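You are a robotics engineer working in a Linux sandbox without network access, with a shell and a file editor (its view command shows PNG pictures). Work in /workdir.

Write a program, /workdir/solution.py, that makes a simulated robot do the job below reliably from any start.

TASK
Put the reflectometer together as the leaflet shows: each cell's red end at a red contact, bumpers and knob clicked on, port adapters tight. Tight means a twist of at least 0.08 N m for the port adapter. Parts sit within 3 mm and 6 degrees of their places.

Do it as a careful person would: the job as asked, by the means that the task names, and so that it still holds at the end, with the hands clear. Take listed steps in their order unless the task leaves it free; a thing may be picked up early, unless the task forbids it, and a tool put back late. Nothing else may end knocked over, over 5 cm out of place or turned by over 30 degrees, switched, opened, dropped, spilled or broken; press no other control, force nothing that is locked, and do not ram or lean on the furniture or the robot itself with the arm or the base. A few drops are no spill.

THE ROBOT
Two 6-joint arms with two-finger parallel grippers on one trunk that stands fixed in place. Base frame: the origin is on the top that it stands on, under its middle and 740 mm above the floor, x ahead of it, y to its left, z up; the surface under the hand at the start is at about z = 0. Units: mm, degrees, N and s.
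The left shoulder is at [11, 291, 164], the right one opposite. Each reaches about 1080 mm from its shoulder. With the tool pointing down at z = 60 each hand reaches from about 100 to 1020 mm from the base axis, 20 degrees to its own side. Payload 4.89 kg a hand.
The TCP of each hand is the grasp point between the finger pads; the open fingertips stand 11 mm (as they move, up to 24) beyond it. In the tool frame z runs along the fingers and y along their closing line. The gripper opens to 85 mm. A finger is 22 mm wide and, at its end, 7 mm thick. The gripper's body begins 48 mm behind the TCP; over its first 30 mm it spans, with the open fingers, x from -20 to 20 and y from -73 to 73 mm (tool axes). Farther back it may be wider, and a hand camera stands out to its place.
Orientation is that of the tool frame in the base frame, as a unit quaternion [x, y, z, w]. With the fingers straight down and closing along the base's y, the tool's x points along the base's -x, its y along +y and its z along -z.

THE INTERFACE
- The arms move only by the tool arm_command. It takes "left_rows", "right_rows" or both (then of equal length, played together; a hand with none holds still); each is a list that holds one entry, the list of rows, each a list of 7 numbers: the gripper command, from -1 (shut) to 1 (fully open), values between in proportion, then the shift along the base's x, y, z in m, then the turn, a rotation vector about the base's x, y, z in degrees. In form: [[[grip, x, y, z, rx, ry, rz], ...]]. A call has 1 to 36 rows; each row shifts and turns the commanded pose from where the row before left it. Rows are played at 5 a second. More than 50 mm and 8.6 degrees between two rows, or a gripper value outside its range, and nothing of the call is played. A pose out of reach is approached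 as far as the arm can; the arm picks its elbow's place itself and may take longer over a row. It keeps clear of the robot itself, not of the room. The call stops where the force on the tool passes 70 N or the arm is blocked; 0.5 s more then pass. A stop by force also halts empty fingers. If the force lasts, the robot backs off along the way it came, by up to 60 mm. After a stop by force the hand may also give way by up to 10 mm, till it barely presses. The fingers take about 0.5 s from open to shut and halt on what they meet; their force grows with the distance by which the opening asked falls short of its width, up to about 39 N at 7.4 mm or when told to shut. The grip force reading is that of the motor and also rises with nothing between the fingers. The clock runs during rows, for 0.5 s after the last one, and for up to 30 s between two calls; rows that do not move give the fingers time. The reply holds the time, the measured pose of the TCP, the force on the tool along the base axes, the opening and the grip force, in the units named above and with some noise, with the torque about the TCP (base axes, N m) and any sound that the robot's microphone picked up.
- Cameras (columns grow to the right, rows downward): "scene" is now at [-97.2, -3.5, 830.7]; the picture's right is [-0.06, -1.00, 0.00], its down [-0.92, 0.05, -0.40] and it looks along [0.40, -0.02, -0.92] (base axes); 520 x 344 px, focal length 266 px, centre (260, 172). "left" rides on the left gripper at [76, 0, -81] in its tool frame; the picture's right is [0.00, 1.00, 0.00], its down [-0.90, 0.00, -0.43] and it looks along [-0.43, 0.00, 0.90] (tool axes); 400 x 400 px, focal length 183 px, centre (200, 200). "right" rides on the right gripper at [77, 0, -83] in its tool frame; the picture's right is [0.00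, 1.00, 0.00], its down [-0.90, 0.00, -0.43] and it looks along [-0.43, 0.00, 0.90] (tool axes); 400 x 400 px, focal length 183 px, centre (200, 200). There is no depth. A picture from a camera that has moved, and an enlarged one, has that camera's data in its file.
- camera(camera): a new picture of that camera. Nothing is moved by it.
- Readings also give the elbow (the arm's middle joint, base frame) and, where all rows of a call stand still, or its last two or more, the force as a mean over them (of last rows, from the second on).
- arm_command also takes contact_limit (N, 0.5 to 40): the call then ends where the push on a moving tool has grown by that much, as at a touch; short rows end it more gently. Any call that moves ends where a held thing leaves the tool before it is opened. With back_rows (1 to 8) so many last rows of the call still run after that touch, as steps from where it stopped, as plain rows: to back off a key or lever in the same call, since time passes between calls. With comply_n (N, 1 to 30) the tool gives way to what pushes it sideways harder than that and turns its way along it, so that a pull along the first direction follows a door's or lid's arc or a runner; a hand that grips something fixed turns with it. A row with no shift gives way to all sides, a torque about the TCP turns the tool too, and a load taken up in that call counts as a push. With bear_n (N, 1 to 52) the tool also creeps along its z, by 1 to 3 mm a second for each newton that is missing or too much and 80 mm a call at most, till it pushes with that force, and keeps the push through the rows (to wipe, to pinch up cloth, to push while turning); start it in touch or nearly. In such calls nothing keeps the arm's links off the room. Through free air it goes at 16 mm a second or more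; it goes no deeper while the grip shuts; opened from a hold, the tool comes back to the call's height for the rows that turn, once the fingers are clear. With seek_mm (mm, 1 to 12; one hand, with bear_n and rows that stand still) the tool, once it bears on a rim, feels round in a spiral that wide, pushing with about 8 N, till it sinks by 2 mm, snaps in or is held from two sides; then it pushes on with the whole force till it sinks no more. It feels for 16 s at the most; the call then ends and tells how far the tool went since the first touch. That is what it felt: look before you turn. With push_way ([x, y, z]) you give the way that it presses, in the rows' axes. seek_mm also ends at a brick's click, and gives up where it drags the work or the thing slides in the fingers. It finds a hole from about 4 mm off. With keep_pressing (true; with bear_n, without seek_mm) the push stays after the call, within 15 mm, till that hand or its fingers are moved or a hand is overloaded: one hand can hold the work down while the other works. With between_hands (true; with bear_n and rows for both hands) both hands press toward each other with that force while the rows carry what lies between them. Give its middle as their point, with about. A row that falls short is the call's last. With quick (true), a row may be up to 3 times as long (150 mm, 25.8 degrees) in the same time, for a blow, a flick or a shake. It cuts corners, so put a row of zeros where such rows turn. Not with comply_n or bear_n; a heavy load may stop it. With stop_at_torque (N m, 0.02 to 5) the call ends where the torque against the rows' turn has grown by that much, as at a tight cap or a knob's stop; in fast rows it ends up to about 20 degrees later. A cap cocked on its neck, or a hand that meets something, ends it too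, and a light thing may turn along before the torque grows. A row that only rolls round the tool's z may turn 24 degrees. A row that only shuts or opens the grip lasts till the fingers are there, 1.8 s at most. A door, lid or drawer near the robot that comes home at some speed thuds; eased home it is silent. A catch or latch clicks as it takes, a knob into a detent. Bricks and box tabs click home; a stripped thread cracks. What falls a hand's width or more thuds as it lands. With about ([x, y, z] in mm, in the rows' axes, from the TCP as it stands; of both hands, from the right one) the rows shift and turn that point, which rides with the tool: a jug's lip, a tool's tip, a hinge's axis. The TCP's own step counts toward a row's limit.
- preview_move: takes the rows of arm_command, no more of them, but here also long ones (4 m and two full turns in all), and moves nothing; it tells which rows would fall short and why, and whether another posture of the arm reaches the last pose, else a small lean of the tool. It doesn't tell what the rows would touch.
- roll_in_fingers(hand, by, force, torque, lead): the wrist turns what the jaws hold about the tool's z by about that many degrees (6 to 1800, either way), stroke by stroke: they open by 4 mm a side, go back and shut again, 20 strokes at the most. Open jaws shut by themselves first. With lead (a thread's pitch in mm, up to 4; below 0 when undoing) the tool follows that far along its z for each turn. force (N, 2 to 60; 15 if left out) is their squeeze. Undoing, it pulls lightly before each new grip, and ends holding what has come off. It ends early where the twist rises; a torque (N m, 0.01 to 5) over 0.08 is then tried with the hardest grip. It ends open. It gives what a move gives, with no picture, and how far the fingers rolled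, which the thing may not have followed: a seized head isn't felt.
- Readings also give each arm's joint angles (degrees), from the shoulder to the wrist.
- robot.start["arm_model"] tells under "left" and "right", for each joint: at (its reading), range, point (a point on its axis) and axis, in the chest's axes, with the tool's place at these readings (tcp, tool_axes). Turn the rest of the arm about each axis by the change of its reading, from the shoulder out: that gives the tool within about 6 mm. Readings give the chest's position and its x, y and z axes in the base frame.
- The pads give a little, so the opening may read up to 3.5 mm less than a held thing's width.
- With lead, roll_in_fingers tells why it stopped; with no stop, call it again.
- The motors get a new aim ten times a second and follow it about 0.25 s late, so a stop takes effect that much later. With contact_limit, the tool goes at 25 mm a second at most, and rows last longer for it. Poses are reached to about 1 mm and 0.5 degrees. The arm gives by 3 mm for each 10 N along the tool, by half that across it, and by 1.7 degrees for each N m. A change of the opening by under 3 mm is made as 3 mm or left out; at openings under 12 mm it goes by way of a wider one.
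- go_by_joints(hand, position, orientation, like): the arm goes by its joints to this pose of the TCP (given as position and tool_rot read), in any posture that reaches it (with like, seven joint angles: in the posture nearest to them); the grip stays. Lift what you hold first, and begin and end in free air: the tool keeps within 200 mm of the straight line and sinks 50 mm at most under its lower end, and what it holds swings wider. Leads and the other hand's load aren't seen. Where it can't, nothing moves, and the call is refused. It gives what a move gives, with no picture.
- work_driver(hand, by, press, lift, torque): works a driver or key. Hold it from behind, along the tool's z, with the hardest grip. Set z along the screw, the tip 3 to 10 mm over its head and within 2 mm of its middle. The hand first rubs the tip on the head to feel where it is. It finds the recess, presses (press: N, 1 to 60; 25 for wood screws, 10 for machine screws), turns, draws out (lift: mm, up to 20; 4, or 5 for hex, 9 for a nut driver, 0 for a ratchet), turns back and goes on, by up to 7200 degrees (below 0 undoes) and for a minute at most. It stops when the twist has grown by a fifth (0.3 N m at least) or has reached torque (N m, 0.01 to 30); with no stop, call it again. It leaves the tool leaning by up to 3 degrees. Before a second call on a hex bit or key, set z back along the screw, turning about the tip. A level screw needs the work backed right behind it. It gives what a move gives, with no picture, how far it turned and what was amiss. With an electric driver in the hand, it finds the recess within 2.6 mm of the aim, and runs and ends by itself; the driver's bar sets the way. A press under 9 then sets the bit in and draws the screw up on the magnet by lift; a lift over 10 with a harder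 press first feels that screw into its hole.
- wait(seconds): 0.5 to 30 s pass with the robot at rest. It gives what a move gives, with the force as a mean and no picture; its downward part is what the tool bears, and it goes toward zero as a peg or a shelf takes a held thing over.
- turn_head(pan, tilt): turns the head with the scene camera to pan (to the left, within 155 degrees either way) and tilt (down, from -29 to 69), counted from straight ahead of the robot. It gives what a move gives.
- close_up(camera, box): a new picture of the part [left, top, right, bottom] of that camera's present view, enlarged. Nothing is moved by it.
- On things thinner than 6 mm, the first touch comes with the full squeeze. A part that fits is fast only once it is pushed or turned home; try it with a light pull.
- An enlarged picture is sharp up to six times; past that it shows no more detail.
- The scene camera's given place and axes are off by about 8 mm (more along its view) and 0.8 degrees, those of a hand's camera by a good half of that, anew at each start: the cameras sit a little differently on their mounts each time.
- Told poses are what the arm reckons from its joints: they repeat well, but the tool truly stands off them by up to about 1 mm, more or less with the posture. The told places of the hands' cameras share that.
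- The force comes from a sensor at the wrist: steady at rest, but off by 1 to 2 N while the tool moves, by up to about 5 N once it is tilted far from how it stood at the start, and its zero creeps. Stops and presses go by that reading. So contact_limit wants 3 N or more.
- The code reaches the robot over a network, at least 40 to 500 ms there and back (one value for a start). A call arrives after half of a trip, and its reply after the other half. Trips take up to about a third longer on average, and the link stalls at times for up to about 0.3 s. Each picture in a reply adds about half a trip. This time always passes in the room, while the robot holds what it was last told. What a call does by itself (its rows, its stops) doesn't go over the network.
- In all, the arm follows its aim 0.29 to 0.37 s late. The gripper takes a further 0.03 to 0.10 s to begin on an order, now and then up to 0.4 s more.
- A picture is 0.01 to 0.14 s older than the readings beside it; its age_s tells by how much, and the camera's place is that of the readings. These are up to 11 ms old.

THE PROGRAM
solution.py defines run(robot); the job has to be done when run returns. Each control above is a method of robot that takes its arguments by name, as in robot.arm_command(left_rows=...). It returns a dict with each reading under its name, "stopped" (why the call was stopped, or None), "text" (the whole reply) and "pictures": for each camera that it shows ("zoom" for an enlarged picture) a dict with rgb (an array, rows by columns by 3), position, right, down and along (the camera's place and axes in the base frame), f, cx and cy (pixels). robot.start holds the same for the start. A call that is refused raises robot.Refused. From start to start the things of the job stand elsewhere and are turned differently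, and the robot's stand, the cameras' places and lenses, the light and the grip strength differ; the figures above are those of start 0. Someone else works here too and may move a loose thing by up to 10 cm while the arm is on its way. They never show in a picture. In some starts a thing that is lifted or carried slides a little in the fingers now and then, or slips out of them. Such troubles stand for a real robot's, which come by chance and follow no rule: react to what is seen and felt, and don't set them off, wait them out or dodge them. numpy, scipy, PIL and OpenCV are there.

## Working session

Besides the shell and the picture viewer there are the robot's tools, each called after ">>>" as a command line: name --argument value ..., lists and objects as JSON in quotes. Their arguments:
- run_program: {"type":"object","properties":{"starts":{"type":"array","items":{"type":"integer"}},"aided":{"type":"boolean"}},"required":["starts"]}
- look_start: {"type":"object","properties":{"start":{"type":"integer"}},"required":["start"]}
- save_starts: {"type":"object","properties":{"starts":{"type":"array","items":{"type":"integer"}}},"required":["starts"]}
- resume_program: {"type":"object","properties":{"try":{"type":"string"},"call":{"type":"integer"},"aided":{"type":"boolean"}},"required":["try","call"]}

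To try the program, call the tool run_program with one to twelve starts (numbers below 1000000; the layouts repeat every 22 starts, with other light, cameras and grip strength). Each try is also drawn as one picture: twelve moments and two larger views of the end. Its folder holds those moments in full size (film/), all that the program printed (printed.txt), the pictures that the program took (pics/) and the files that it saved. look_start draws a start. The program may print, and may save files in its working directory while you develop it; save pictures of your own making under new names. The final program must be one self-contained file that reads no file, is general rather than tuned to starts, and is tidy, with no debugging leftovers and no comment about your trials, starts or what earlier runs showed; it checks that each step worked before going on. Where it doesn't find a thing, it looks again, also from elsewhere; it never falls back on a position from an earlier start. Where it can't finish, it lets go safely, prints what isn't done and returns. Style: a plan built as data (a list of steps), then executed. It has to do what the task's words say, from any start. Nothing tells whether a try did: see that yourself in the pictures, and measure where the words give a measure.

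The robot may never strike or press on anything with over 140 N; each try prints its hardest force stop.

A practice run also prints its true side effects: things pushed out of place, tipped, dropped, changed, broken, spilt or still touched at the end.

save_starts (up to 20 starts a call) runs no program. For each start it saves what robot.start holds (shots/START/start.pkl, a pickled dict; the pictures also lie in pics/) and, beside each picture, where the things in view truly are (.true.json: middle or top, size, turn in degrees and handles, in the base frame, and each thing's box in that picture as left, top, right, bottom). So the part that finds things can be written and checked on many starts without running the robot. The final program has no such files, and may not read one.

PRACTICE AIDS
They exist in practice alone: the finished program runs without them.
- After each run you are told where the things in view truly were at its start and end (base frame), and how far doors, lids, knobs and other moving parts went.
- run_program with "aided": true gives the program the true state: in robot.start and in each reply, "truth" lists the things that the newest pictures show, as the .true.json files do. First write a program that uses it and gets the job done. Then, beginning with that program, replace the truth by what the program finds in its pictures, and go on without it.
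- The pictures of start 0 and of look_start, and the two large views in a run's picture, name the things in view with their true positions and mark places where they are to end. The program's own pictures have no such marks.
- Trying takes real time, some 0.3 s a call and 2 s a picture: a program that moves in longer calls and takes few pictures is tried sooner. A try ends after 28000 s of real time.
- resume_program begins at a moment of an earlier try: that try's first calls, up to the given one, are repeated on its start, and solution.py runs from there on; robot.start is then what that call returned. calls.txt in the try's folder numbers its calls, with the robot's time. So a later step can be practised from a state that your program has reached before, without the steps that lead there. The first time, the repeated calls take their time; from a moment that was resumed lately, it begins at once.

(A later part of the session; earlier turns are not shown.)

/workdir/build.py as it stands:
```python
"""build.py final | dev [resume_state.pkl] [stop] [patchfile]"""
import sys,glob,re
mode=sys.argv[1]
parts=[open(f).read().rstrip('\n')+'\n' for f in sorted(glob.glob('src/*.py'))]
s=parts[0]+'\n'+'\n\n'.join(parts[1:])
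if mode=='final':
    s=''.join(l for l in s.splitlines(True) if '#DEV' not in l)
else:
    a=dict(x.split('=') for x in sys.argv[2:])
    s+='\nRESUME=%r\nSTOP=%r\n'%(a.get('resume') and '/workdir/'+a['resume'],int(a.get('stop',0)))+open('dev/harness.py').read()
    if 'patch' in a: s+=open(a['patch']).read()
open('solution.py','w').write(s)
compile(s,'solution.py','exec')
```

>>> resume_program --try "034_start111" --call 1

```text
start 111: the program ran to its end; ended at 159 s after 51 calls; force stops 0; side effects: none; picture: runs/036_start111/film.png
truly, at the start (base frame, mm): back shell middle [169.0, 114.0, 22.0], turned -3.0 degrees; banded cell middle [263.0, -12.0, 9.0], turned 108.0 degrees; banded cell middle [279.0, -128.0, 15.0], turned -87.0 degrees; banded cell middle [188.0, -188.0, 9.0], turned 78.0 degrees; laser module middle [116.0, -17.0, 9.0], turned 28.0 degrees; detector module middle [148.0, -268.0, 9.0], turned -7.0 degrees; keypad board middle [446.0, 401.0, 29.0], turned -84.0 degrees; display module middle [395.0, -25.0, 6.0], turned 124.0 degrees; green key cap middle [442.0, -185.0, 10.0], turned -171.0 degrees; yellow key cap middle [411.0, -274.0, 10.0], turned -47.0 degrees; blue key cap middle [474.0, -79.0, 10.0], turned 164.0 degrees; red key cap middle [578.0, -232.0, 10.0], turned 119.0 degrees; front shell middle [224.0, 436.0, 14.0], turned -67.0 degrees; jog knob middle [518.0, -344.0, 7.0], turned 68.0 degrees; port adapter middle [476.0, -3.0, 10.0], turned -172.0 degrees; port adapter middle [349.0, -223.0, 10.0], turned -117.0 degrees
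truly, at the end (base frame, mm): back shell middle [169.0, 114.0, 22.0], turned -3.0 degrees; banded cell middle [263.0, -12.0, 9.0], turned 108.0 degrees; banded cell middle [279.0, -128.0, 15.0], turned -87.0 degrees; banded cell middle [188.0, -188.0, 9.0], turned 78.0 degrees; laser module middle [116.0, -17.0, 9.0], turned 28.0 degrees; detector module middle [148.0, -268.0, 9.0], turned -7.0 degrees; keypad board middle [446.0, 401.0, 29.0], turned -84.0 degrees; display module middle [395.0, -25.0, 6.0], turned 124.0 degrees; front shell middle [224.0, 436.0, 14.0], turned -67.0 degrees; port adapter middle [349.0, -223.0, 10.0], turned -117.0 degrees
1 <168.80 114.60 0.00 y-3.13 t0.00> <510.60 89.98 0.00 y-0.93 t0.00> [('front ', 223, 435), ('keypad', 447, 401), ('cell', 186, -187), ('cell', 262, -11), ('cell', 277, -128), ('cell t', 277, -127), ('displa', 393, -25), ('laser ', 114, -16), ('detect', 145, -266), ('green ', 439, -184), ('yellow', 407, -273), ('blue k', 471, -79), ('red ke', 573, -232), ('corner', 438, 286), ('corner', 327, 154), ('corner', 462, 173), ('corner', 374, 102), ('port a', 346, -222), ('port a', 474, -3), ('jog kn', 511, -342)]
2 <168.95 114.21 0.00 y-3.12 t0.00> <513.95 90.01 0.00 y-0.53 t0.00> [('front ', 223, 434), ('keypad', 447, 400), ('cell', 263, -12), ('cell', 187, -188), ('cell', 278, -128), ('cell t', 278, -128), ('displa', 395, -25), ('laser ', 115, -16), ('detect', 146, -267), ('green ', 441, -185), ('yellow', 409, -274), ('blue k', 474, -79), ('red ke', 575, -233), ('corner', 441, 287), ('corner', 465, 174), ('corner', 376, 102), ('corner', 329, 154), ('port a', 347, -223), ('port a', 477, -3), ('jog kn', 514, -344)]
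3 <168.29 115.41 0.00 y-3.01 t0.00> <511.52 91.28 0.00 y-0.52 t0.00> [('front ', 222, 435), ('keypad', 446, 402), ('cell', 187, -186), ('cell', 262, -10), ('cell', 278, -127), ('cell t', 277, -126), ('displa', 394, -23), ('laser ', 115, -15), ('detect', 146, -266), ('green ', 440, -183), ('yellow', 408, -272), ('blue k', 473, -78), ('red ke', 574, -230), ('corner', 439, 288), ('corner', 327, 155), ('corner', 374, 103), ('corner', 463, 175), ('port a', 347, -221), ('port a', 475, -1), ('jog kn', 513, -342)]
0 <168.70 114.81 0.00 y-3.09 t0.00> <511.79 90.63 0.00 y-0.79 t0.00> [('front ', 223, 434), ('keypad', 447, 401), ('cell', 263, -11), ('cell', 186, -187), ('cell', 278, -127), ('cell t', 277, -127), ('displa', 394, -24), ('laser ', 115, -16), ('detect', 146, -266), ('green ', 440, -184), ('yellow', 408, -273), ('blue k', 473, -79), ('red ke', 574, -232), ('corner', 440, 287), ('corner', 463, 174), ('corner', 375, 103), ('corner', 328, 154), ('port a', 346, -222), ('port a', 476, -2), ('jog kn', 513, -342)]
```

```bash
cd /workdir && ls && python3 build.py final && wc -l solution.py && awk 'length>120' solution.py | head; sed -n 1,400p solution.py
```

```text
after
build.py
dev
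dl
fx
lg
mont.py
pics
pix
runs
sh.py
shots
solution.py
src
st
start0
summ.py
tmp
2116 solution.py
"""Assembles the reflectometer as its leaflet shows."""

import contextlib
import copy
import functools
import itertools
import math
from collections import namedtuple
from dataclasses import dataclass

import cv2
import numpy as np
from numpy.linalg import norm
from scipy.spatial.transform import Rotation

# --------------------------------------------------------------------------- poses

UP = np.array([0.0, 0.0, 1.0])


def spin(vector):
    return Rotation.from_rotvec(vector, degrees=True).as_matrix()


def spin_of(matrix):
    return Rotation.from_matrix(matrix[:3, :3]).as_rotvec(degrees=True)


def frame(rotation=None, position=(0, 0, 0)):
    pose = np.eye(4)
    pose[:3, 3] = position
    if rotation is not None:
        pose[:3, :3] = rotation[:3, :3]
    return pose


def at(x=0.0, y=0.0, z=0.0, yaw=0.0):
    c, s = math.cos(math.radians(yaw)), math.sin(math.radians(yaw))
    return np.array([[c, -s, 0, x], [s, c, 0, y], [0, 0, 1, z], [0, 0, 0, 1.0]])


def inv(pose):
    return frame(pose[:3, :3].T, -pose[:3, :3].T @ pose[:3, 3])


def carry(pose, points):
    return np.asarray(points, float) @ pose[:3, :3].T + pose[:3, 3]


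def unit(vectors):
    return vectors / (norm(vectors, axis=-1, keepdims=True) + 1e-12)


def wrap(angle, period=360.0):
    return (angle + period / 2) % period - period / 2


def yaw_of(pose):
    return math.degrees(math.atan2(-pose[0, 1], pose[1, 1]))


def tilt_of(pose):
    return math.degrees(math.acos(np.clip(pose[2, 2], -1, 1)))


def shifted(pose, shift):
    return frame(pose, pose[:3, 3] + shift)


def apart(a, b):
    """A distance between two poses, in which ten degrees count as about 25 mm."""
    return norm((a - b) * [100, 100, 100, 1])


def nudged(pose, step):
    """The pose shifted by step[:3] and turned by step[3:], both in its own axes."""
    return pose @ frame(spin(step[3:]), step[:3])


# --------------------------------------------------------------------------- solids

PAINT = {
    "table": (122, 127, 136), "hole": (55, 57, 62), "black": (58, 58, 62), "finger": (25, 25, 25),
    "white": (232, 230, 230), "grey": (155, 158, 164), "knob": (200, 203, 212), "glass": (160, 163, 172),
    "tray": (220, 214, 202), "steel": (212, 212, 218), "chrome": (212, 212, 218), "brass": (242, 212, 120),
    "gilt": (235, 195, 90), "orange": (240, 112, 45), "red": (205, 48, 52), "yellow": (250, 205, 60),
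    "green": (50, 160, 72), "blue": (45, 75, 200), "teal": (50, 122, 146), "board": (42, 118, 66),
}
OTHER_LIGHT = {**PAINT, "steel": (118, 119, 124), "glass": (42, 52, 68), "brass": PAINT["white"]}
SIDE_PAINT = {"steel": (77, 77, 81), "brass": (85, 62, 20), "knob": (135, 138, 146), "tray": (140, 136, 128)}
MIRRORS = ("chrome", "gilt")


class Solid:
    """A convex piece of a part: its bounding planes, and points and tangents along its edges."""

    def __init__(self, planes, points, tangents, paint, drum=None):
        self.planes, self.points, self.tangents = np.array(planes, float), points, tangents
        self.paint, self.drum = paint, drum
        self.middle = (points.max(0) + points.min(0)) / 2
        self.radius = norm(points - self.middle, axis=1).max() * 1.1 + 0.5

    def moved(self, pose):
        normals = self.planes[:, :3] @ pose[:3, :3].T
        return Solid(np.c_[normals, self.planes[:, 3] + normals @ pose[:3, 3]], carry(pose, self.points),
                     self.tangents @ pose[:3, :3].T, self.paint, self.drum and (pose @ self.drum[0], *self.drum[1:]))

    def edges(self, eye):
        """Edge points and tangents, with the outline that a drum's side has from the eye."""
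        if self.drum is None or self.drum[1] < 2.5:
            return self.points, self.tangents
        foot, height, r0, r1 = self.drum
        x, y, z = carry(inv(foot), eye)
        count = int(min(height / 2.1 + 1, 14))
        share = np.tile((np.arange(count) + 0.5) / count, 2)
        graze = math.acos(np.clip((r0 + (r1 - r0) * z / height) / (math.hypot(x, y) + 1e-6), -1, 1))
        angle = math.atan2(y, x) + np.repeat([graze, -graze], count)
        out = np.c_[np.cos(angle), np.sin(angle), 0 * angle]
        side = out * (r1 - r0) + UP * height
        return (np.vstack([self.points, carry(foot, out * r0 + side * share[:, None])]),
                np.vstack([self.tangents, unit(side) @ foot[:3, :3].T]))

    def cloud(self):
        """Points on the edges, round the sides and all over the first face, which is the top."""
        normal, across = self.planes[0, :3], unit(np.cross(self.planes[0, :3], self.planes[2, :3]))
        axes = np.array([across, np.cross(normal, across)])
        spans = [np.linspace(a.min() + 0.01, a.max() - 0.01, int(min(np.ptp(a) / 3.5, 50)) + 2)
                 for a in axes @ self.points.T]
        grid = np.stack(np.meshgrid(*spans), -1).reshape(-1, 2) @ axes + normal * self.planes[0, 3]
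        points = np.vstack([self.points, grid[np.all(grid @ self.planes[:, :3].T < self.planes[:, 3] + 0.01, 1)]])
        on = points @ self.planes[:, :3].T > self.planes[:, 3] - 0.15
        rim, height = points[on[:, 0] & on[:, 2:].any(1)], self.planes[:2, 3].sum()
        return np.vstack([points, *(rim - normal * depth for depth in np.arange(7, height - 6, 7))])


def prism(corners, z0, z1, paint):
    """An upright prism over a convex, anticlockwise polygon."""
    planes, points, tangents = [[0, 0, 1, z1], [0, 0, -1, -z0]], [], []
    for a, b in zip(corners, corners[1:] + corners[:1]):
        out = unit(np.array([b[1] - a[1], a[0] - b[0]], float))
        planes.append([*out, 0, out @ a])
        lines = [((*a, z1), (*b, z1)), ((*a, z0), (*b, z0)), ((*a, z0), (*a, z1))]
        for start, end in np.array(lines[:3 if z1 - z0 > 0.5 else 1], float):
            count = int(min(norm(end - start) / 2.9 + 1, 14))
            points.append(start + np.outer((np.arange(count) + 0.7) / (count + 0.4), end - start))
            tangents.append(np.tile(unit(end - start), (count, 1)))
    return Solid(planes, np.vstack(points), np.vstack(tangents), paint)


def box(x, y, long, wide, z0, z1, paint):
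    corners = [(x + i * long / 2, y + j * wide / 2) for i, j in ((1, 1), (-1, 1), (-1, -1), (1, -1))]
    return prism(corners, z0, z1, paint)


def drum(x, y, radius, z0, z1, paint, top=None):
    """An upright cylinder, or a cone's stump where the top has a radius of its own."""
    top = radius if top is None else top
    slope = (radius - top) / (z1 - z0)
    planes = [[0, 0, 1, z1], [0, 0, -1, -z0]]
    for angle in np.linspace(0, 2 * np.pi, 24, endpoint=False):
        c, s = math.cos(angle), math.sin(angle)
        planes.append(np.array([c, s, slope, c * x + s * y + radius + slope * z0]) / math.hypot(1, slope))
    angle = np.linspace(0, 2 * np.pi, int(8.1 + 2.3 * radius), endpoint=False)
    out = np.c_[np.cos(angle), np.sin(angle), 0 * angle]
    rims = [[x, y, z1] + out * top, [x, y, z0] + out * radius][:2 if z1 - z0 > 0.5 else 1]
    tangents = np.tile(np.cross(UP, out), (len(rims), 1))
    return Solid(planes, np.vstack(rims), tangents, paint, (at(x, y, z0), z1 - z0, radius, top))


def blunt(radius, z0, shoulder, z1, top, paint, x=0, y=0):
    """An upright cylinder with a chamfer from its shoulder to its top."""
    return [drum(x, y, radius, z0, shoulder, paint), drum(x, y, radius, shoulder, z1, paint, top)]


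def patch(x, y, long, wide, z, paint):
    return box(x, y, long, wide, z, z + 0.05, paint)


def disc(x, y, radius, z, paint):
    return drum(x, y, radius, z, z + 0.05, paint)


def fence(x, y, long, wide, thick, z0, z1, paint):
    """Four walls round a rectangle of the given inner size."""
    return ([box(x + s * (long + thick) / 2, y, thick, wide + 2 * thick, z0, z1, paint) for s in (1, -1)]
            + [box(x, y + s * (wide + thick) / 2, long, thick, z0, z1, paint) for s in (1, -1)])


def octagon(x, y, cut):
    half = [(x, y - cut), (x - cut, y), (cut - x, y), (-x, y - cut)]
    return half + [(-a, -b) for a, b in half]


def corners_of(x, y):
    return [(x, y), (-x, -y), (-x, y), (x, -y)]


def palettes(solids):
    """The colours that a thing may show: bare metal and glass may glare or not."""
    return (PAINT, OTHER_LIGHT) if solids[0].paint in ("steel", "brass") else (PAINT,)


# For each ray: how far it goes, and the shaded colour, the body and the normal of what it meets,
# and whether that is a metal side that mirrors its surroundings.
Hits = namedtuple("Hits", "depth colour owner normal mirror")


def cast(bodies, eye, rays, palette=PAINT):
    """What unit rays from the eye meet of (solids, pose) bodies."""
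    depth, owner, mirror = np.full(len(rays), 1e6), np.full(len(rays), -1), np.zeros(len(rays), bool)
    colour, normal = np.tile(np.array(PAINT["table"], float), (len(rays), 1)), np.tile(UP, (len(rays), 1))
    for index, (solids, pose) in enumerate(bodies):
        origin, ways = carry(inv(pose), eye), rays @ pose[:3, :3]
        to = np.array([solid.middle for solid in solids]) - origin
        passing = (to ** 2).sum(1) - (ways @ to.T) ** 2 < np.array([solid.radius for solid in solids]) ** 2
        for which in np.flatnonzero(passing.any(0)):
            solid, near = solids[which], np.flatnonzero(passing[:, which])
            rate = ways[near] @ solid.planes[:, :3].T + 1e-12
            reach = (solid.planes[:, 3] - solid.planes[:, :3] @ origin) / rate
            entering = np.where(rate < 0, reach, -np.inf)
            face, enter = entering.argmax(1), entering.max(1)
            hit = (enter < np.where(rate > 0, reach, np.inf).min(1)) & (enter > 0) & (enter < depth[near])
            near = near[hit]
            depth[near], owner[near], normal[near] = enter[hit], index, solid.planes[face[hit], :3] @ pose[:3, :3].T
            upward = np.clip(normal[near, 2], 0, 1)
            mirror[near] = (upward < 0.9) & (solid.paint in MIRRORS)
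            top = np.array((PAINT if index else palette)[solid.paint])
            side = np.array(SIDE_PAINT.get(solid.paint, 0.36 * top))
            colour[near] = side + np.outer(upward ** 2, top - side)
    return Hits(depth, colour, owner, normal, mirror)


def gap(boxes, pose, points, radii=0.0):
    """The least distance from posed boxes (low and high corners) to points or balls."""
    if not len(points):
        return np.inf
    local = carry(inv(pose), points)[:, None]
    outside = np.maximum(boxes[:, 0] - local, local - boxes[:, 1])
    distance = norm(np.maximum(outside, 0), axis=2) + np.minimum(outside.max(2), 0)
    return float((distance.min(1) - radii).min())


# --------------------------------------------------------------------------- the parts

# Where the fingertips go in a part's frame, the yaw of the hand there, the width held, a penalty,
# and how much wider the fingers stand on their way there.
Grip = namedtuple("Grip", "x y z yaw width cost spare", defaults=[0.0, 9.0])


class Kind:
    """A kind of thing: its model with the origin under its middle, its colour and its grips.

    It looks the same after each turn by period degrees; 0 means that it is round.
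    A part that lies on another face is a kind of its own, which a quarter turn takes toward upright.
    """

    def __init__(self, name, solids, tint, period, grips=(), count=1):
        self.name, self.solids, self.tint, self.period = name, solids, tint, period
        self.grips, self.count = grips, count
        self.cloud = np.vstack([solid.cloud() for solid in solids])
        self.bounds = np.array([[self.cloud.min(0), self.cloud.max(0)]])
        self.size = np.ptp(self.cloud, axis=0)
        self.radius = norm(self.cloud[:, :2], axis=1).max()
        self.large = self.radius > 80
        self.turns = np.array([name != "cell", 1, period > 0], float)
        self.part, self.lies, self.righted, self.twin = self, [self], None, None

    def freedom(self, shift, turn):
        return (*shift, *(self.turns * turn))

    def tilted(self, turn):
        """The pose that turns the thing about its middle."""
        return frame(spin(turn), UP * self.size[2] / 2) @ at(z=-self.size[2] / 2)

    def tipped(self, axis, width, droop=0):
        """Adds the way the part lies after a quarter turn and a droop about x or y, along which it has that width."""
        turn = at(z=(self.size[1 - axis] - self.size[2]) / 2) @ self.tilted(90 * np.eye(3)[axis])
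        lying = frame(spin(droop * np.eye(3)[axis])) @ turn
        lying = shifted(lying, carry(turn, self.cloud).min(0) - carry(lying, self.cloud).min(0))
        grips = [Grip(0, 0, 6, 90 * axis - 90, width), Grip(0, 0, 6, 90 * axis, self.size[2])]
        kind = Kind(self.name, [solid.moved(lying) for solid in self.solids], self.tint,
                    self.part.period if self.righted else 360, grips if self.part.period else grips[:1])
        kind.part, kind.righted, kind.turns = self.part, (self, turn), np.round(abs(turn[:3, :3]) @ self.turns)
        self.part.lies.append(kind)
        return kind


POSTS = corners_of(98, 56)
BAYS = [(-66, 1), (-34, -1), (-2, 1)]
KEYS = {"green": (36, -6), "yellow": (64, -6), "blue": (36, -33), "red": (64, -33)}
PORTS = [(-56, 40), (-16, 40)]
SHAFT = (50, 27)


def back_shell():
    outer, inner = octagon(98, 56, 18), octagon(95, 53, 16.8)
    solids = [prism(inner, 0, 3, "black")]
    solids += [prism([outer[i - 1], outer[i], inner[i], inner[i - 1]], 0, 27, "black") for i in range(8)]
    for x, y in POSTS:
        solids += [drum(x, y, 12, 0, 27, "orange"), *blunt(3, 27, 43, 44, 2.1, "chrome", x, y)]
    for x, y in corners_of(72, 44):
        solids += [drum(x, y, 4, 3, 24, "black"), drum(x, y, 1.7, 24, 31, "gilt", 1.1)]
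    for x, red in BAYS:
        solids += [box(x, 35.2 * red, 14, 4, 3, 20, "red"), box(x, -35.2 * red, 14, 4, 3, 20, "chrome"),
                   patch(x, 22.6 * red, 7, 1.9, 3, "white"), patch(x, 22.6 * red, 1.9, 7, 3, "white"),
                   patch(x, -19.4 * red, 6.6, 3.3, 3, "white")]
        solids += [box(x + a, b, 3, 3, 3, 13, "black") for a, b in corners_of(11.1, 24)]
    return solids + fence(34, 0, 27, 61, 2.4, 3, 8, "grey") + fence(72, 0, 23, 39, 2.4, 3, 8, "grey")


def keypad_board():
    solids = [box(0, 0, 160, 100, 0, 2, "board"), *fence(-32, -4, 88.8, 56.8, 2.4, 2, 5, "white"),
              box(*SHAFT, 16, 16, 2, 11, "chrome"), drum(*SHAFT, 2.3, 11, 26.4, "gilt"),
              box(7, 41, 30, 14, 2, 12, "chrome")]
    solids += [disc(x, y, 2.6, 2, "hole") for x, y in corners_of(72, 44)]
    solids += [disc(*KEYS[colour], 10, 2, colour) for colour in ("green", "yellow", "red")]
    for x, y in KEYS.values():
        solids += blunt(2.5, 2, 7, 8, 1.8, "white", x, y)
    chips = [(-44, 39, 14, 12), (-24, 39, 10, 10), (-50, -42, 14, 8), (-28, -42, 10, 8), (-8, -42, 14, 8)]
    return solids + [box(*chip, 2, 3.2, "black") for chip in chips]


def front_shell():
    solids = [prism(octagon(97.9, 55.9, 18.8), 0, 13, "teal"), patch(-32, -4, 81.7, 49.8, 13, "hole"),
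              disc(*SHAFT, 4.4, 13, "hole"), box(-36, 40, 64, 20, 13, 23, "teal")]
    for x, y in POSTS:
        solids += [drum(x, y, 10.8, 0, 6, "teal"), disc(x, y, 4.35, 6, "hole")]
    solids += [disc(x, y, 8.1, 13, "hole") for x, y in KEYS.values()]
    return solids + [drum(x, y, 3.1, 23, 28.5, "chrome") for x, y in PORTS]


def cell():
    upright = [drum(0, 0, 9.2, -32.1, 19.1, "green"), drum(0, 0, 9.2, 19.1, 31.2, "red"),
               drum(0, 0, 7, -32.5, -32.1, "chrome"), drum(0, 0, 3, 31.2, 32.5, "chrome")]
    return [solid.moved(frame(spin([0, 90, 0]), (0, 0, 9.2))) for solid in upright]


def key_cap(colour):
    solids = [drum(0, 0, 9.1, 0, 2.7, colour, 8.9), *blunt(7.05, 2.7, 16.4, 19, 5.3, colour),
              disc(0, 0, 3.1, -0.05, "hole")]
    return Kind(colour + " key cap", solids, colour, 0, [Grip(0, 0, 6, 0, 14)])


def cell_tray():
    pegs = [box(x + a, b, 3, 3, 6, 16, "tray") for x in (-38, 0, 38) for a, b in corners_of(11.3, 24)]
    return [box(0, 0, 126, 80, 0, 6, "tray"), *pegs]


def board_rest():
    return [box(0, 0, 124, 72, 0, 4, "tray"), *(box(x, 0, 8, 72, 4, 15, "tray") for x in (55.5, -55.5))]


BACK = Kind("back shell", back_shell(), "orange", 360)
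CELL = Kind("cell", cell(), "green", 360,
            [*(Grip(x, 0, 4.5, 0, 18.4, abs(x) / 4) for x in (0, 7, -7)), Grip(0, 0, 3, 90, 65, 4)], 3)
LASER = Kind("laser module", [box(0, 0, 60.2, 26.2, 0, 16.8, "steel"), patch(0, 0, 52, 9, 16.8, "white")],
             "pale", 180, [Grip(0, 0, 7, 0, 26), Grip(0, 0, 7, 90, 60, 1)])
DETECTOR = Kind("detector module", [box(0, 0, 38.2, 22.2, 0, 16.8, "brass"), patch(0, 0, 30, 9, 16.8, "white")],
                "yellow pale", 180, [Grip(0, 0, 7, 0, 22), Grip(0, 0, 7, 90, 38)])
BOARD = Kind("keypad board", keypad_board(), "green", 360, [Grip(7, 41, 4, 90, 30)])
DISPLAY = Kind("display module", [box(0, 0, 88, 56, 0, 11, "steel"), patch(0, 0, 84, 52, 11, "glass")],
               "pale", 180, [Grip(0, 0, 4.5, 0, 56)])
CAPS = {colour: key_cap(colour) for colour in KEYS}
FRONT = Kind("front shell", front_shell(), "teal", 360, [Grip(-13, 40, 14.8, 0, 20)])
BUMPER = Kind("corner bumper", [*blunt(11.88, 0, 12.7, 15.5, 9.45, "orange"), disc(0, 0, 3.8, -0.05, "hole")],
              "orange", 0, [Grip(0, 0, 3, 0, 24)], 4)
ADAPTER = Kind("port adapter", [drum(0, 0, 9.9, 0, 12, "steel", 9.55), *blunt(5, 12, 18.2, 19, 4.4, "chrome"),
                                disc(0, 0, 1.7, 19, "finger"), disc(0, 0, 4.1, -0.05, "finger")],
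               "pale", 0, [Grip(0, 0, 3, 0, 19.5)], 2)
KNOB = Kind("jog knob", [*blunt(11.8, 0, 12.5, 14.3, 10.4, "knob"), disc(0, 0, 3.2, -0.05, "hole")],
            "pale", 0, [Grip(0, 0, 3, 0, 23.6)])
TRAY = Kind("cell tray", cell_tray(), "bright warm", 180)
STAND = Kind("board rest", board_rest(), "bright warm", 180)
LEAFLET_SLOPE, LEAFLET_FACE = frame(spin([0, -60, 0])), np.array([[(0, -211, 0), (303, 211, 3)]])
LEAFLET_PICTURES = [(48, 105), (48, -105), *itertools.product((128, 215), (-152, -50, 50, 152))]
LEAFLET = Kind("leaflet", [box(151.5, 0, 303, 422, 0, 3, "tray").moved(LEAFLET_SLOPE)], "warm", 360)
LEAFLET.cloud = LEAFLET.cloud * [0.85, 1.07, 1.04] - [3, 0, 0]  # Its light easel gets a wider berth.
LOOSE = [FRONT, BOARD, CELL, TRAY, STAND, DISPLAY, LASER, DETECTOR, *CAPS.values(), BUMPER, ADAPTER, KNOB]

for _part in (LASER, DETECTOR, BUMPER, KNOB):
    _part.twin = _part.tipped(0, _part.grips[-1].width).tipped(0, _part.grips[-1].width)
for _part in (LASER, DETECTOR):
    _part.tipped(1, _part.grips[0].width)
for _part in CAPS.values():
    _part.tipped(1, 16.5, 8).tipped(1, 18.4, -8)
ADAPTER.tipped(1, 19.5).tipped(1, 19.5)
ADAPTER.tipped(1, 19.5, 35)

# --------------------------------------------------------------------------- the plan

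# A part, the part that takes it, its seat on that, the depth of the fit (mm), how it is made fast
# and how far (mm) it stands proud of its seat until then.
Step = namedtuple("Step", "kind base seat depth finish rest", defaults=[None, 0.0])

PLAN = [
    *(Step(CELL, BACK, at(x, 0, 3, 90 * red), 17) for x, red in BAYS),
    Step(LASER, BACK, at(34, 0, 3, 90), 5),
    Step(DETECTOR, BACK, at(72, 0, 3, 90), 5),
    Step(BOARD, BACK, at(0, 0, 24), 7),
    *(Step(CAPS[colour], BOARD, at(*KEYS[colour], 2), 6) for colour in ("red", "blue", "yellow", "green")),
```

```bash
cd /workdir && sed -n 400,820p solution.py
```

```text
    *(Step(CAPS[colour], BOARD, at(*KEYS[colour], 2), 6) for colour in ("red", "blue", "yellow", "green")),
    Step(DISPLAY, BOARD, at(-32, -4, 2), 3),
    Step(FRONT, BACK, at(0, 0, 27), 17),
    *(Step(BUMPER, BACK, at(x, y, 33), 11, "click", 1.2) for x, y in POSTS),
    *(Step(ADAPTER, FRONT, at(x, y, 23), 5.5, "screw", 3.3) for x, y in PORTS),
    Step(KNOB, BOARD, at(*SHAFT, 17), 9.5, "click", 1.2),
]


# --------------------------------------------------------------------------- fitting models to pictures

def likeliest(options):
    """Sorts (something, merit, ...) options, the best first."""
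    return sorted(options, key=lambda option: -option[1])


def features(rgb):
    """Brightness and two colour opponents, scaled so that shading counts for less than hue."""
    r, g, b = np.moveaxis(np.asarray(rgb, np.float32), -1, 0)
    level = np.maximum(np.maximum(r, g), b) + 25
    return np.stack([0.5 * np.log(level), (r - g) / level, ((r + g) / 2 - b) / level], -1)


def sharp_lines(traits):
    """How clearly a sharp edge of any contrast passes each pixel, as a vector at twice the angle of its normal."""
    def squared_slope(image):
        return np.sum((cv2.Sobel(image, -1, 1, 0) + 1j * cv2.Sobel(image, -1, 0, 1)) ** 2, 2) / 64

    slope = squared_slope(traits)
    sharpness = abs(slope) ** 0.5 - 1.2 * abs(squared_slope(cv2.GaussianBlur(traits, (0, 0), 2.5))) ** 0.5
    grain = max(0.003, 1.5 * np.percentile(sharpness, 75))
    return np.float32(unit(np.dstack([slope.real, slope.imag])) * np.clip(sharpness / grain / 2 - 0.5, 0, 1)[..., None])


class View:
    """A picture with its camera's pose, corrected by the error of the camera's mount."""

    def __init__(self, picture, mount, gain=1.0):
        left, _, right = np.linalg.svd(np.column_stack([picture[k] for k in ("right", "down", "along")]))
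        self.told = frame(left @ right, picture["position"])
        self.focal, self.centre = picture["f"], np.array([picture["cx"], picture["cy"]]) - 0.5
        self.robot, self.lines = [], None
        rgb = np.asarray(picture["rgb"], np.float32)
        glare = np.clip((rgb.min(2, keepdims=True) - 215) / 30, 0, 1)
        gain = np.float32(gain)
        self.set_colours(rgb * (gain + glare * (gain.max() - gain)))
        self.set_mount(mount)

    @property
    def well_lit(self):
        return self.lines is None

    def set_colours(self, rgb):
        self.rgb, self.size = rgb, np.array(rgb.shape[1::-1])
        self.traits = features(cv2.GaussianBlur(rgb, (0, 0), 0.8))

    def set_mount(self, mount):
        self.pose = self.told @ mount
        self.eye = self.pose[:3, 3]

    def shrunk(self, factor):
        if factor < 1.2:
            return self
        small = copy.copy(self)
        small.set_colours(cv2.resize(self.rgb, None, fx=1 / factor, fy=1 / factor, interpolation=cv2.INTER_AREA))
        small.focal, small.centre = self.focal / factor, (self.centre + 0.5) / factor - 0.5
        if not self.well_lit:
            lines = cv2.GaussianBlur(self.lines, (0, 0), 0.5 * factor) * max(1.0, 0.8 * factor)
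            small.lines = cv2.resize(lines, None, fx=1 / factor, fy=1 / factor, interpolation=cv2.INTER_AREA)
        return small

    def badly_lit(self, point, scale=3.5):
        """The view, at most so many pixels to the mm, for a thing whose edges may show with any contrast."""
        dim = copy.copy(self.shrunk(float(self.scale(point)) / scale))
        dim.lines = sharp_lines(dim.traits)
        return dim

    def muted(self, bodies):
        """A badly lit view in which the edges that known bodies account for count for less."""
        grid = np.stack(np.meshgrid(*map(np.arange, self.size)), -1)
        hits = cast([*bodies, *self.robot], self.eye, self.rays(grid.reshape(-1, 2)))
        drawn = np.c_[features(hits.colour), hits.normal, np.minimum(hits.depth, 400) / 50].reshape(*grid.shape[:2], -1)
        known = cv2.GaussianBlur(sharp_lines(np.float32(drawn)), (0, 0), 1.5)
        muted = copy.copy(self)
        muted.lines = self.lines * (1 - np.clip(2 * np.sum(known * unit(self.lines), 2, keepdims=True), 0, 0.7))
        return muted

    def unbounded(self):
        """The same camera with no edge to its picture and no robot in it, to count what could show."""
        wide = copy.copy(self)
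        wide.centre, wide.size, wide.robot = self.centre + 1e4, self.size + 2e4, []
        return wide

    def project(self, points):
        local = (np.asarray(points, float) - self.eye) @ self.pose[:3, :3]
        return local[..., :2] / np.maximum(local[..., 2:], 1.0) * self.focal + self.centre

    def scale(self, points):
        """Pixels for each mm at these points."""
        return self.focal / np.maximum((np.asarray(points, float) - self.eye) @ self.pose[:3, 2], 1.0)

    def rays(self, pixels):
        flat = (np.asarray(pixels, float) - self.centre) / self.focal
        return unit(np.concatenate([flat, np.ones_like(flat[..., :1])], -1)) @ self.pose[:3, :3].T

    def on_plane(self, pixels, z):
        rays = self.rays(pixels)
        return self.eye + rays * ((z - self.eye[2]) / np.minimum(rays[..., 2:], -1e-3))

    def resting_on(self, bodies, point):
        """A point drawn toward the eye until it lies a little in front of the bodies."""
        ray = unit(point - self.eye)
        return self.eye + ray * min(cast(bodies, self.eye, ray[None]).depth[0] - 8, norm(point - self.eye))

    def inside(self, pixels, margin=0):
        return np.all((pixels >= margin) & (pixels <= self.size - 1 - margin), -1)


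def sample(image, pixels):
    return cv2.remap(image, np.asarray(pixels, np.float32), None, cv2.INTER_LINEAR,
                     borderMode=cv2.BORDER_REPLICATE)


class Outline:
    """The edges of a posed model that a view should show, each with the contrast to be expected."""

    def __init__(self, view, solids, pose, others, palette=PAINT, most=1500):
        eye = carry(inv(pose), view.eye)
        points, tangents = (np.vstack(each) for each in zip(*(solid.edges(eye) for solid in solids)))
        world = carry(pose, points)
        pixels, scale = view.project(world), view.scale(world)
        along = view.project(world + tangents @ pose[:3, :3].T) - pixels
        normals = unit(along[:, ::-1] * [1, -1])
        index = np.flatnonzero(view.inside(pixels, 4) & (norm(along, axis=1) > 0.25 * scale))
        aside = normals[index] * np.maximum(0.4 * scale[index], 0.8)[:, None]
        rays = view.rays(np.vstack([pixels[index] + aside, pixels[index] - aside]))
        hits = cast([(solids, pose), *others, *view.robot], view.eye, rays, palette)
        depth, colour, owner, facing, mirror = (np.array(np.split(each, 2)) for each in hits)
        behind, slack = depth - norm(world[index] - view.eye, axis=1), 1.5 + 2.0 / scale[index]
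        own, sides = (owner == 0) & (abs(behind) < 2 * slack), features(colour)
        contrast, bend = sides[0] - sides[1], norm(facing[0] - facing[1], axis=1)
        crease = own.all(0) & (norm(contrast[:, 1:], axis=1) < 0.2)
        rim, rounded = crease & (sides[..., 0].max(0) > 2.65), crease & (bend > 0.1) & (bend < 0.72)
        strength = norm(contrast, axis=1) + 0.1 * ~(crease | view.well_lit)
        keep = own.any(0) & (own | (behind > -slack)).all(0) & (strength > 0.07) & ~rounded
        keep &= rim | ~(mirror.any(0) & view.well_lit)
        keep &= np.cumsum(keep) % (keep.sum() // most + 1) == 0
        self.view, self.index = view, index[keep]
        self.points, self.normals, self.scale = points[self.index], normals[self.index], scale[self.index]
        self.strength = np.minimum(strength, np.where(~crease & view.well_lit, 0.45, 0.15))[keep]
        self.way = unit(contrast[keep]).astype(np.float32)

    def response(self, pixels, normals):
        """How much of the expected contrast shows at pixels (edges by trials by 2)."""
        if not self.view.well_lit:
            (a, b), (x, y) = np.moveaxis(sample(self.view.lines, pixels), -1, 0), np.moveaxis(normals, -1, 0)
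            return a * (x * x - y * y) + 2 * b * x * y - abs(b * (x * x - y * y) / 2 - a * x * y)
        change = sample(self.view.traits, pixels + 1.5 * normals) - sample(self.view.traits, pixels - 1.5 * normals)
        wanted = np.einsum("etc,ec->et", change, self.way)
        stray = np.sqrt(np.maximum(np.einsum("etc,etc->et", change, change) - wanted ** 2, 0))
        return (wanted - 0.4 * stray) / self.strength[:, None]

    def match(self, pose, reach):
        """The pixel at which each edge is found within reach (mm), and whether it is."""
        pixels = self.view.project(carry(pose, self.points))
        span = np.maximum(reach * self.scale, 1.5)
        steps = np.arange(-math.ceil(2 * span.max()) - 3, math.ceil(2 * span.max()) + 4) / 2
        normals = self.normals[:, None]
        line = pixels[:, None] + steps[:, None] * normals
        response = self.response(line, normals)
        peak = (response >= np.roll(response, 1, 1)) & (response >= np.roll(response, -1, 1))
        away = abs(steps) / span[:, None]
        merit = np.where(peak & (away <= 1), np.minimum(response, 0.8) * (1 - 0.4 * away), 0)
        best, rows = merit.argmax(1), np.arange(len(pixels))
        found = (merit[rows, best] > 0) & (response[rows, best] > np.maximum(0.2, 0.025 / self.strength))
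        slope = norm(sample(self.view.rgb, line + normals) - sample(self.view.rgb, line - normals), axis=-1)
        slope = slope * (abs(steps - steps[best][:, None]) <= 1.5)
        weight = np.maximum(slope - 0.6 * slope.max(1, keepdims=True), 0) + 1e-9
        return pixels + self.normals * (weight @ steps / weight.sum(1))[:, None], found

    def share_found(self, pose, reach):
        return self.strength @ self.match(pose, reach)[1] / self.strength.sum() if len(self.points) else 0.0


def likeliest_outline(view, solids, pose, others, reach):
    outlines = [Outline(view, solids, pose, others, palette) for palette in palettes(solids)]
    return max(outlines, key=lambda each: each.share_found(pose, reach)) if outlines[1:] else outlines[0]


def steps_within(limit, stride):
    return np.arange(-int(limit / stride), int(limit / stride) + 1) * stride


def scan(view, solids, poses, shifts, others):
    """Of similar poses, each tried with all the shifts, the one where most edges show, and their share."""
    best = poses[len(poses) // 2], 0.0
    choice = palettes(solids) if view.well_lit else palettes(solids)[-1:]
    outlines = [Outline(view, solids, best[0], others, palette, 240) for palette in choice]
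    for outline, pose in itertools.product([each for each in outlines if len(each.points) >= 8], poses):
        pixels = view.project(carry(pose, outline.points)[:, None] + shifts)
        response = np.clip(outline.response(pixels, outline.normals[:, None]), -0.15, 0.7)
        share = outline.strength @ response / outline.strength.sum() / 0.7
        if share.max() > best[1]:
            best = shifted(pose, shifts[share.argmax()]), share.max()
    return best


def sweep(view, solids, pose, others, reach, swing=0.0, rise=0.0):
    """The pose within reach (mm), swing (degrees of yaw) and rise (mm) where most edges show, and their share."""
    scale = float(view.scale(pose[:3, 3]))
    step = max(1.6 / scale, reach / 12)
    small, size = view.shrunk(step * scale / 1.6), max(norm(solid.points, axis=1).max() for solid in solids)
    toward = (view.eye - pose[:3, 3]) / max(view.eye[2] - pose[2, 3], 50)
    shifts = np.array([(x, y, 0) for x, y in itertools.product(steps_within(reach, step), repeat=2)
                       if math.hypot(x, y) <= reach + step / 2])
    lifts = steps_within(rise, 1.3 * step / size * max(view.eye[2] - pose[2, 3], 50))
    sectors = np.array_split(steps_within(swing, math.degrees(1.3 * step / size)), int(swing / 26) + 1)
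    return likeliest(scan(small, solids, [frame(at(yaw=yaw) @ pose, pose[:3, 3] + lift * toward)
                                          for yaw in yaws for lift in lifts], shifts, others)
                     for yaws in sectors if len(yaws))[0]


def edge_equations(outline, pose, targets):
    """Distances (mm) from model edges to found ones, and their slopes by part pose and by mount."""
    view = outline.view
    world = carry(pose, outline.points)
    local = carry(inv(view.pose), world)
    misses = np.sum((targets - view.project(world)) * outline.normals, 1) / outline.scale
    slope = np.c_[outline.normals, -np.sum(outline.normals * local[:, :2], 1) / local[:, 2]]
    own = slope @ view.pose[:3, :3].T @ pose[:3, :3]
    return misses, np.c_[own, np.radians(np.cross(outline.points, own)),
                         -slope, -np.radians(np.cross(local, slope))]


Fit = namedtuple("Fit", "pose support edges mount")
FLAT = (20, 20, 0, 0, 0, 20)


def fit(views, solids, pose, others=(), freedom=FLAT, reach=2.0, mount_freedom=(0,) * 6):
    """Fits a model to its edges in the views.

    The freedoms say how far (mm, degrees) the part's pose and the camera's mount may be off.
    The support is the share of the expected edges that show where the fitted model has them.
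    """
    spread = np.array([*freedom, *mount_freedom], float)
    mount, moved = inv(views[0].told) @ views[0].pose, np.zeros(12)
    support, edges = 0.0, 0
    for searches in ((reach, 0.6 * reach), (0.4 * reach, 0.6)):
        outlines = [likeliest_outline(view, solids, pose, others, searches[0]) for view in views]
        outlines = [o for o in outlines if len(o.points)]
        edges = sum(len(o.points) for o in outlines)
        if edges < 8:
            return Fit(pose, 0.0, edges, mount)
        strength = np.concatenate([o.strength for o in outlines])
        grain = np.concatenate([np.maximum(0.7 / o.scale, 0.25) for o in outlines])
        for search in searches:
            targets, found = zip(*(o.match(pose, search) for o in outlines))
            found = np.concatenate(found)
            for _ in range(4):
                parts = [edge_equations(o, pose, t) for o, t in zip(outlines, targets)]
                misses, slopes = (np.concatenate(each) for each in zip(*parts))
                limit = np.maximum(grain, 0.4 * search)
                weight = found * strength / (1 + (misses / limit) ** 2) ** 2 / grain ** 2
                slopes = slopes * spread
                step = np.linalg.solve(slopes.T @ (slopes * weight[:, None]) + np.eye(12),
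                                       slopes.T @ (weight * misses) - moved)
                moved += step
                step *= spread
                pose = nudged(pose, step[:6])
                if any(mount_freedom):
                    mount = mount @ frame(spin(step[9:]), step[6:9])
                    for view in views:
                        view.set_mount(mount)
        support = float(strength @ (found & (abs(misses) < 1.6 * grain)) / strength.sum())
    return Fit(pose, support, edges, mount)


def surface(view, solids, pose, others, palette=PAINT):
    """Pixels all over what shows of a posed model, but for mirrors, and the colours that the model gives them."""
    pixels = view.project(carry(pose, np.vstack([solid.points for solid in solids])))
    grid = np.stack(np.meshgrid(*np.linspace(pixels.min(0), pixels.max(0), 22).T), -1).reshape(-1, 2)
    grid = grid[view.inside(grid)]
    hits = cast([(solids, pose), *others, *view.robot], view.eye, view.rays(grid), palette)
    own = (hits.owner == 0) & ~hits.mirror
    return grid[own], hits.colour[own]


def has_hue(view, pixels, colours):
    seen, due = sample(view.traits, pixels[None])[0, :, 1:], features(colours)[:, 1:]
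    return norm(seen - due, axis=1) < 0.16 + np.minimum(0.7 * norm(due, axis=1), 0.3)


def likeness(view, solids, pose, others):
    """The share of a posed model's visible surface that has the model's hue; red, the mark of a pole, counts most."""
    surfaces = [surface(view, solids, pose, others, palette) for palette in palettes(solids)]
    return max([0.0] + [np.average(has_hue(view, pixels, colours), weights=1 + 5 * (features(colours)[:, 1] > 0.53))
                        for pixels, colours in surfaces if len(pixels) >= 20])


def novelty(view, solids, pose, others):
    """The share of a posed model's visible surface where no other thing would account for what is seen."""
    pixels, _ = surface(view, solids, pose, others)
    if not len(pixels):
        return 0.0
    hits = cast([*others, *view.robot], view.eye, view.rays(pixels))
    brighter = (sample(view.traits, pixels[None])[0] - features(hits.colour))[:, 0]
    return np.mean((hits.owner < 0) | ~has_hue(view, pixels, hits.colour) | (abs(brighter - 0.05) > 0.17))


# --------------------------------------------------------------------------- finding things

WORK_AREA = np.array([[-70, -680], [730, 680]])
BEFORE_LEAFLET = np.array([[-560, -545], [150, 545]])
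HUES = {"red": (-18, 9, 0.5), "orange": (9, 31, 0.5), "yellow": (31, 68, 0.28), "green": (90, 165, 0.25),
        "teal": (172, 200, 0.45), "blue": (212, 250, 0.5)}


@dataclass(eq=False)
class Thing:
    kind: Kind
    pose: np.ndarray
    seen_close: bool = False
    tries: int = 0

    @property
    def body(self):
        return self.kind.solids, self.pose

    @property
    def cloud(self):
        return carry(self.pose, self.kind.cloud)

    @property
    def askew(self):
        return self.kind.righted or tilt_of(self.pose) > 4

    def count_in(self, things):
        """How many of the things are this part at this place."""
        return sum(other.kind.part is self.kind.part and norm((other.pose - self.pose)[:2, 3]) < 15 for other in things)

    def level(self, eye):
        """Takes a thing that was seen to lie nearly level, or nearly on the bench, to do just that."""
        middle = UP * self.kind.size[2] / 2
        if tilt_of(self.pose) < (1.5 if self.kind.large else 4):
            self.pose = at(*carry(self.pose, middle) - middle, yaw_of(self.pose))
            if self.pose[2, 3] < 2.5:
                sight = eye - self.pose[:3, 3]
                self.pose = shifted(self.pose, -sight * self.pose[2, 3] / sight[2])


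def white_balance(view):
    """The gains that give the bench its nominal colour in a view that shows much of it."""
    grid = np.stack(np.meshgrid(*np.linspace([0, 0], view.size - 1, 70).T), -1).reshape(-1, 2)
    ground = view.on_plane(grid, 0)
    colours = sample(view.rgb, grid[None, (abs(ground[:, 0] - 280) < 220) & (abs(ground[:, 1]) < 450)])[0] + 1
    colours = colours[np.ptp(colours, axis=1) < 0.35 * colours.max(1)]
    low, high = np.percentile(colours[:, 1], [55, 80])
    return np.array(PAINT["table"]) / np.median(colours[(colours[:, 1] >= low) & (colours[:, 1] <= high)], axis=0)


class Chart:
    """A view redrawn as from straight above, a pixel to the mm, and the coloured patches in it."""

    def __init__(self, view, area, z=12.0):
        self.view, self.corner, self.z, self.known = view, np.array(area[0], int), z, {}
        x, y = np.meshgrid(*(np.arange(int(a), int(b)) for a, b in zip(*area)))
        self.points = np.stack([x, y, np.full(x.shape, z)], -1)
        pixels = view.project(self.points)
        self.valid = view.inside(pixels)
        self.rgb = cv2.GaussianBlur(sample(view.rgb, pixels), (0, 0), 0.7)
        self.hue, self.saturation, self.value = cv2.split(cv2.cvtColor(self.rgb, cv2.COLOR_RGB2HSV))

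    def masks(self, tint):
        if tint in HUES:
            low, high, least = HUES[tint]
            return [((self.hue - low) % 360 < high - low) & (self.saturation > least) & (self.value > 45)]
        grey = self.saturation < 0.3
        if tint == "warm":
            return [grey & (cv2.blur(self.rgb[..., 0] - self.rgb[..., 2], (5, 5)) > -0.025 * self.value)]
        if tint == "bright":
            return [grey & (self.value > level) for level in (165, 195)]
        ground = cv2.medianBlur(np.clip(self.value / 1.5, 0, 255).astype(np.uint8), 61) * 1.5 + 1
        ratio = self.value / ground
        return [grey & (ratio > 1.3), (ratio > 1.15) | (ratio < 0.7), grey & ((ratio > 1.08) | (ratio < 0.8))]

    def patches_in(self, mask, trim):
        """The middle, yaw, length and width of each patch of a mask, without what is thinner than trim."""
        mask = cv2.morphologyEx((mask & self.valid).astype(np.uint8), cv2.MORPH_CLOSE, np.ones((3, 3)))
        mask = cv2.morphologyEx(mask, cv2.MORPH_OPEN, np.ones((trim, trim)))
        for contour in cv2.findContours(mask, cv2.RETR_LIST, cv2.CHAIN_APPROX_SIMPLE)[0]:
            middle, sides, yaw = cv2.minAreaRect(contour)
            if min(sides) >= 5 and cv2.contourArea(contour, True) <= 0:
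                yield np.r_[self.corner + middle, self.z], yaw + 90 * (sides[1] > sides[0]), max(sides), min(sides)

    def patches(self, tint):
        if tint not in self.known:
            self.known[tint] = [each for mask in self.masks(tint) for trim in (1, 5)
                                for each in self.patches_in(mask, trim)]
        return self.known[tint]

    def strangeness(self, things):
        """How far each pixel differs from what the known things would show there, and whether one is near."""
        view, points = self.view, self.points[::2, ::2]
        rays = unit(points - view.eye).reshape(-1, 3)
        _, colour, owner, _, _ = cast([thing.body for thing in things] + view.robot, view.eye, rays)
        change = features(self.rgb[::2, ::2]).reshape(-1, 3) - features(colour)
        for index in np.unique(owner):
            change[owner == index, 0] -= np.clip(np.median(change[owner == index, 0]), -0.6, 0.15)
            change[owner == index] *= index < 0 or index < len(things) and things[index].kind is not LEAFLET
        shaded = cv2.dilate(np.uint8(owner >= 0).reshape(points.shape[:2]), np.ones((15, 15)))
        change[(shaded.ravel() > 0) & (change[:, 0] < 0), 0] *= 0.4
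        strange = norm(change, axis=1).reshape(shaded.shape)
        return [cv2.resize(image, self.valid.shape[::-1]) for image in (strange, shaded)]

    def strangers(self, part, things):
        """The middles of the patches that could be a part and that no known thing accounts for, the likeliest first."""
        def value(image, point):
            return sample(image, [[point[:2] - self.corner]])[0, 0]

        strange, shaded = self.strangeness(things)
        tinted = np.any([self.masks(tint)[0] if tint in HUES else self.saturation < 0.42
```

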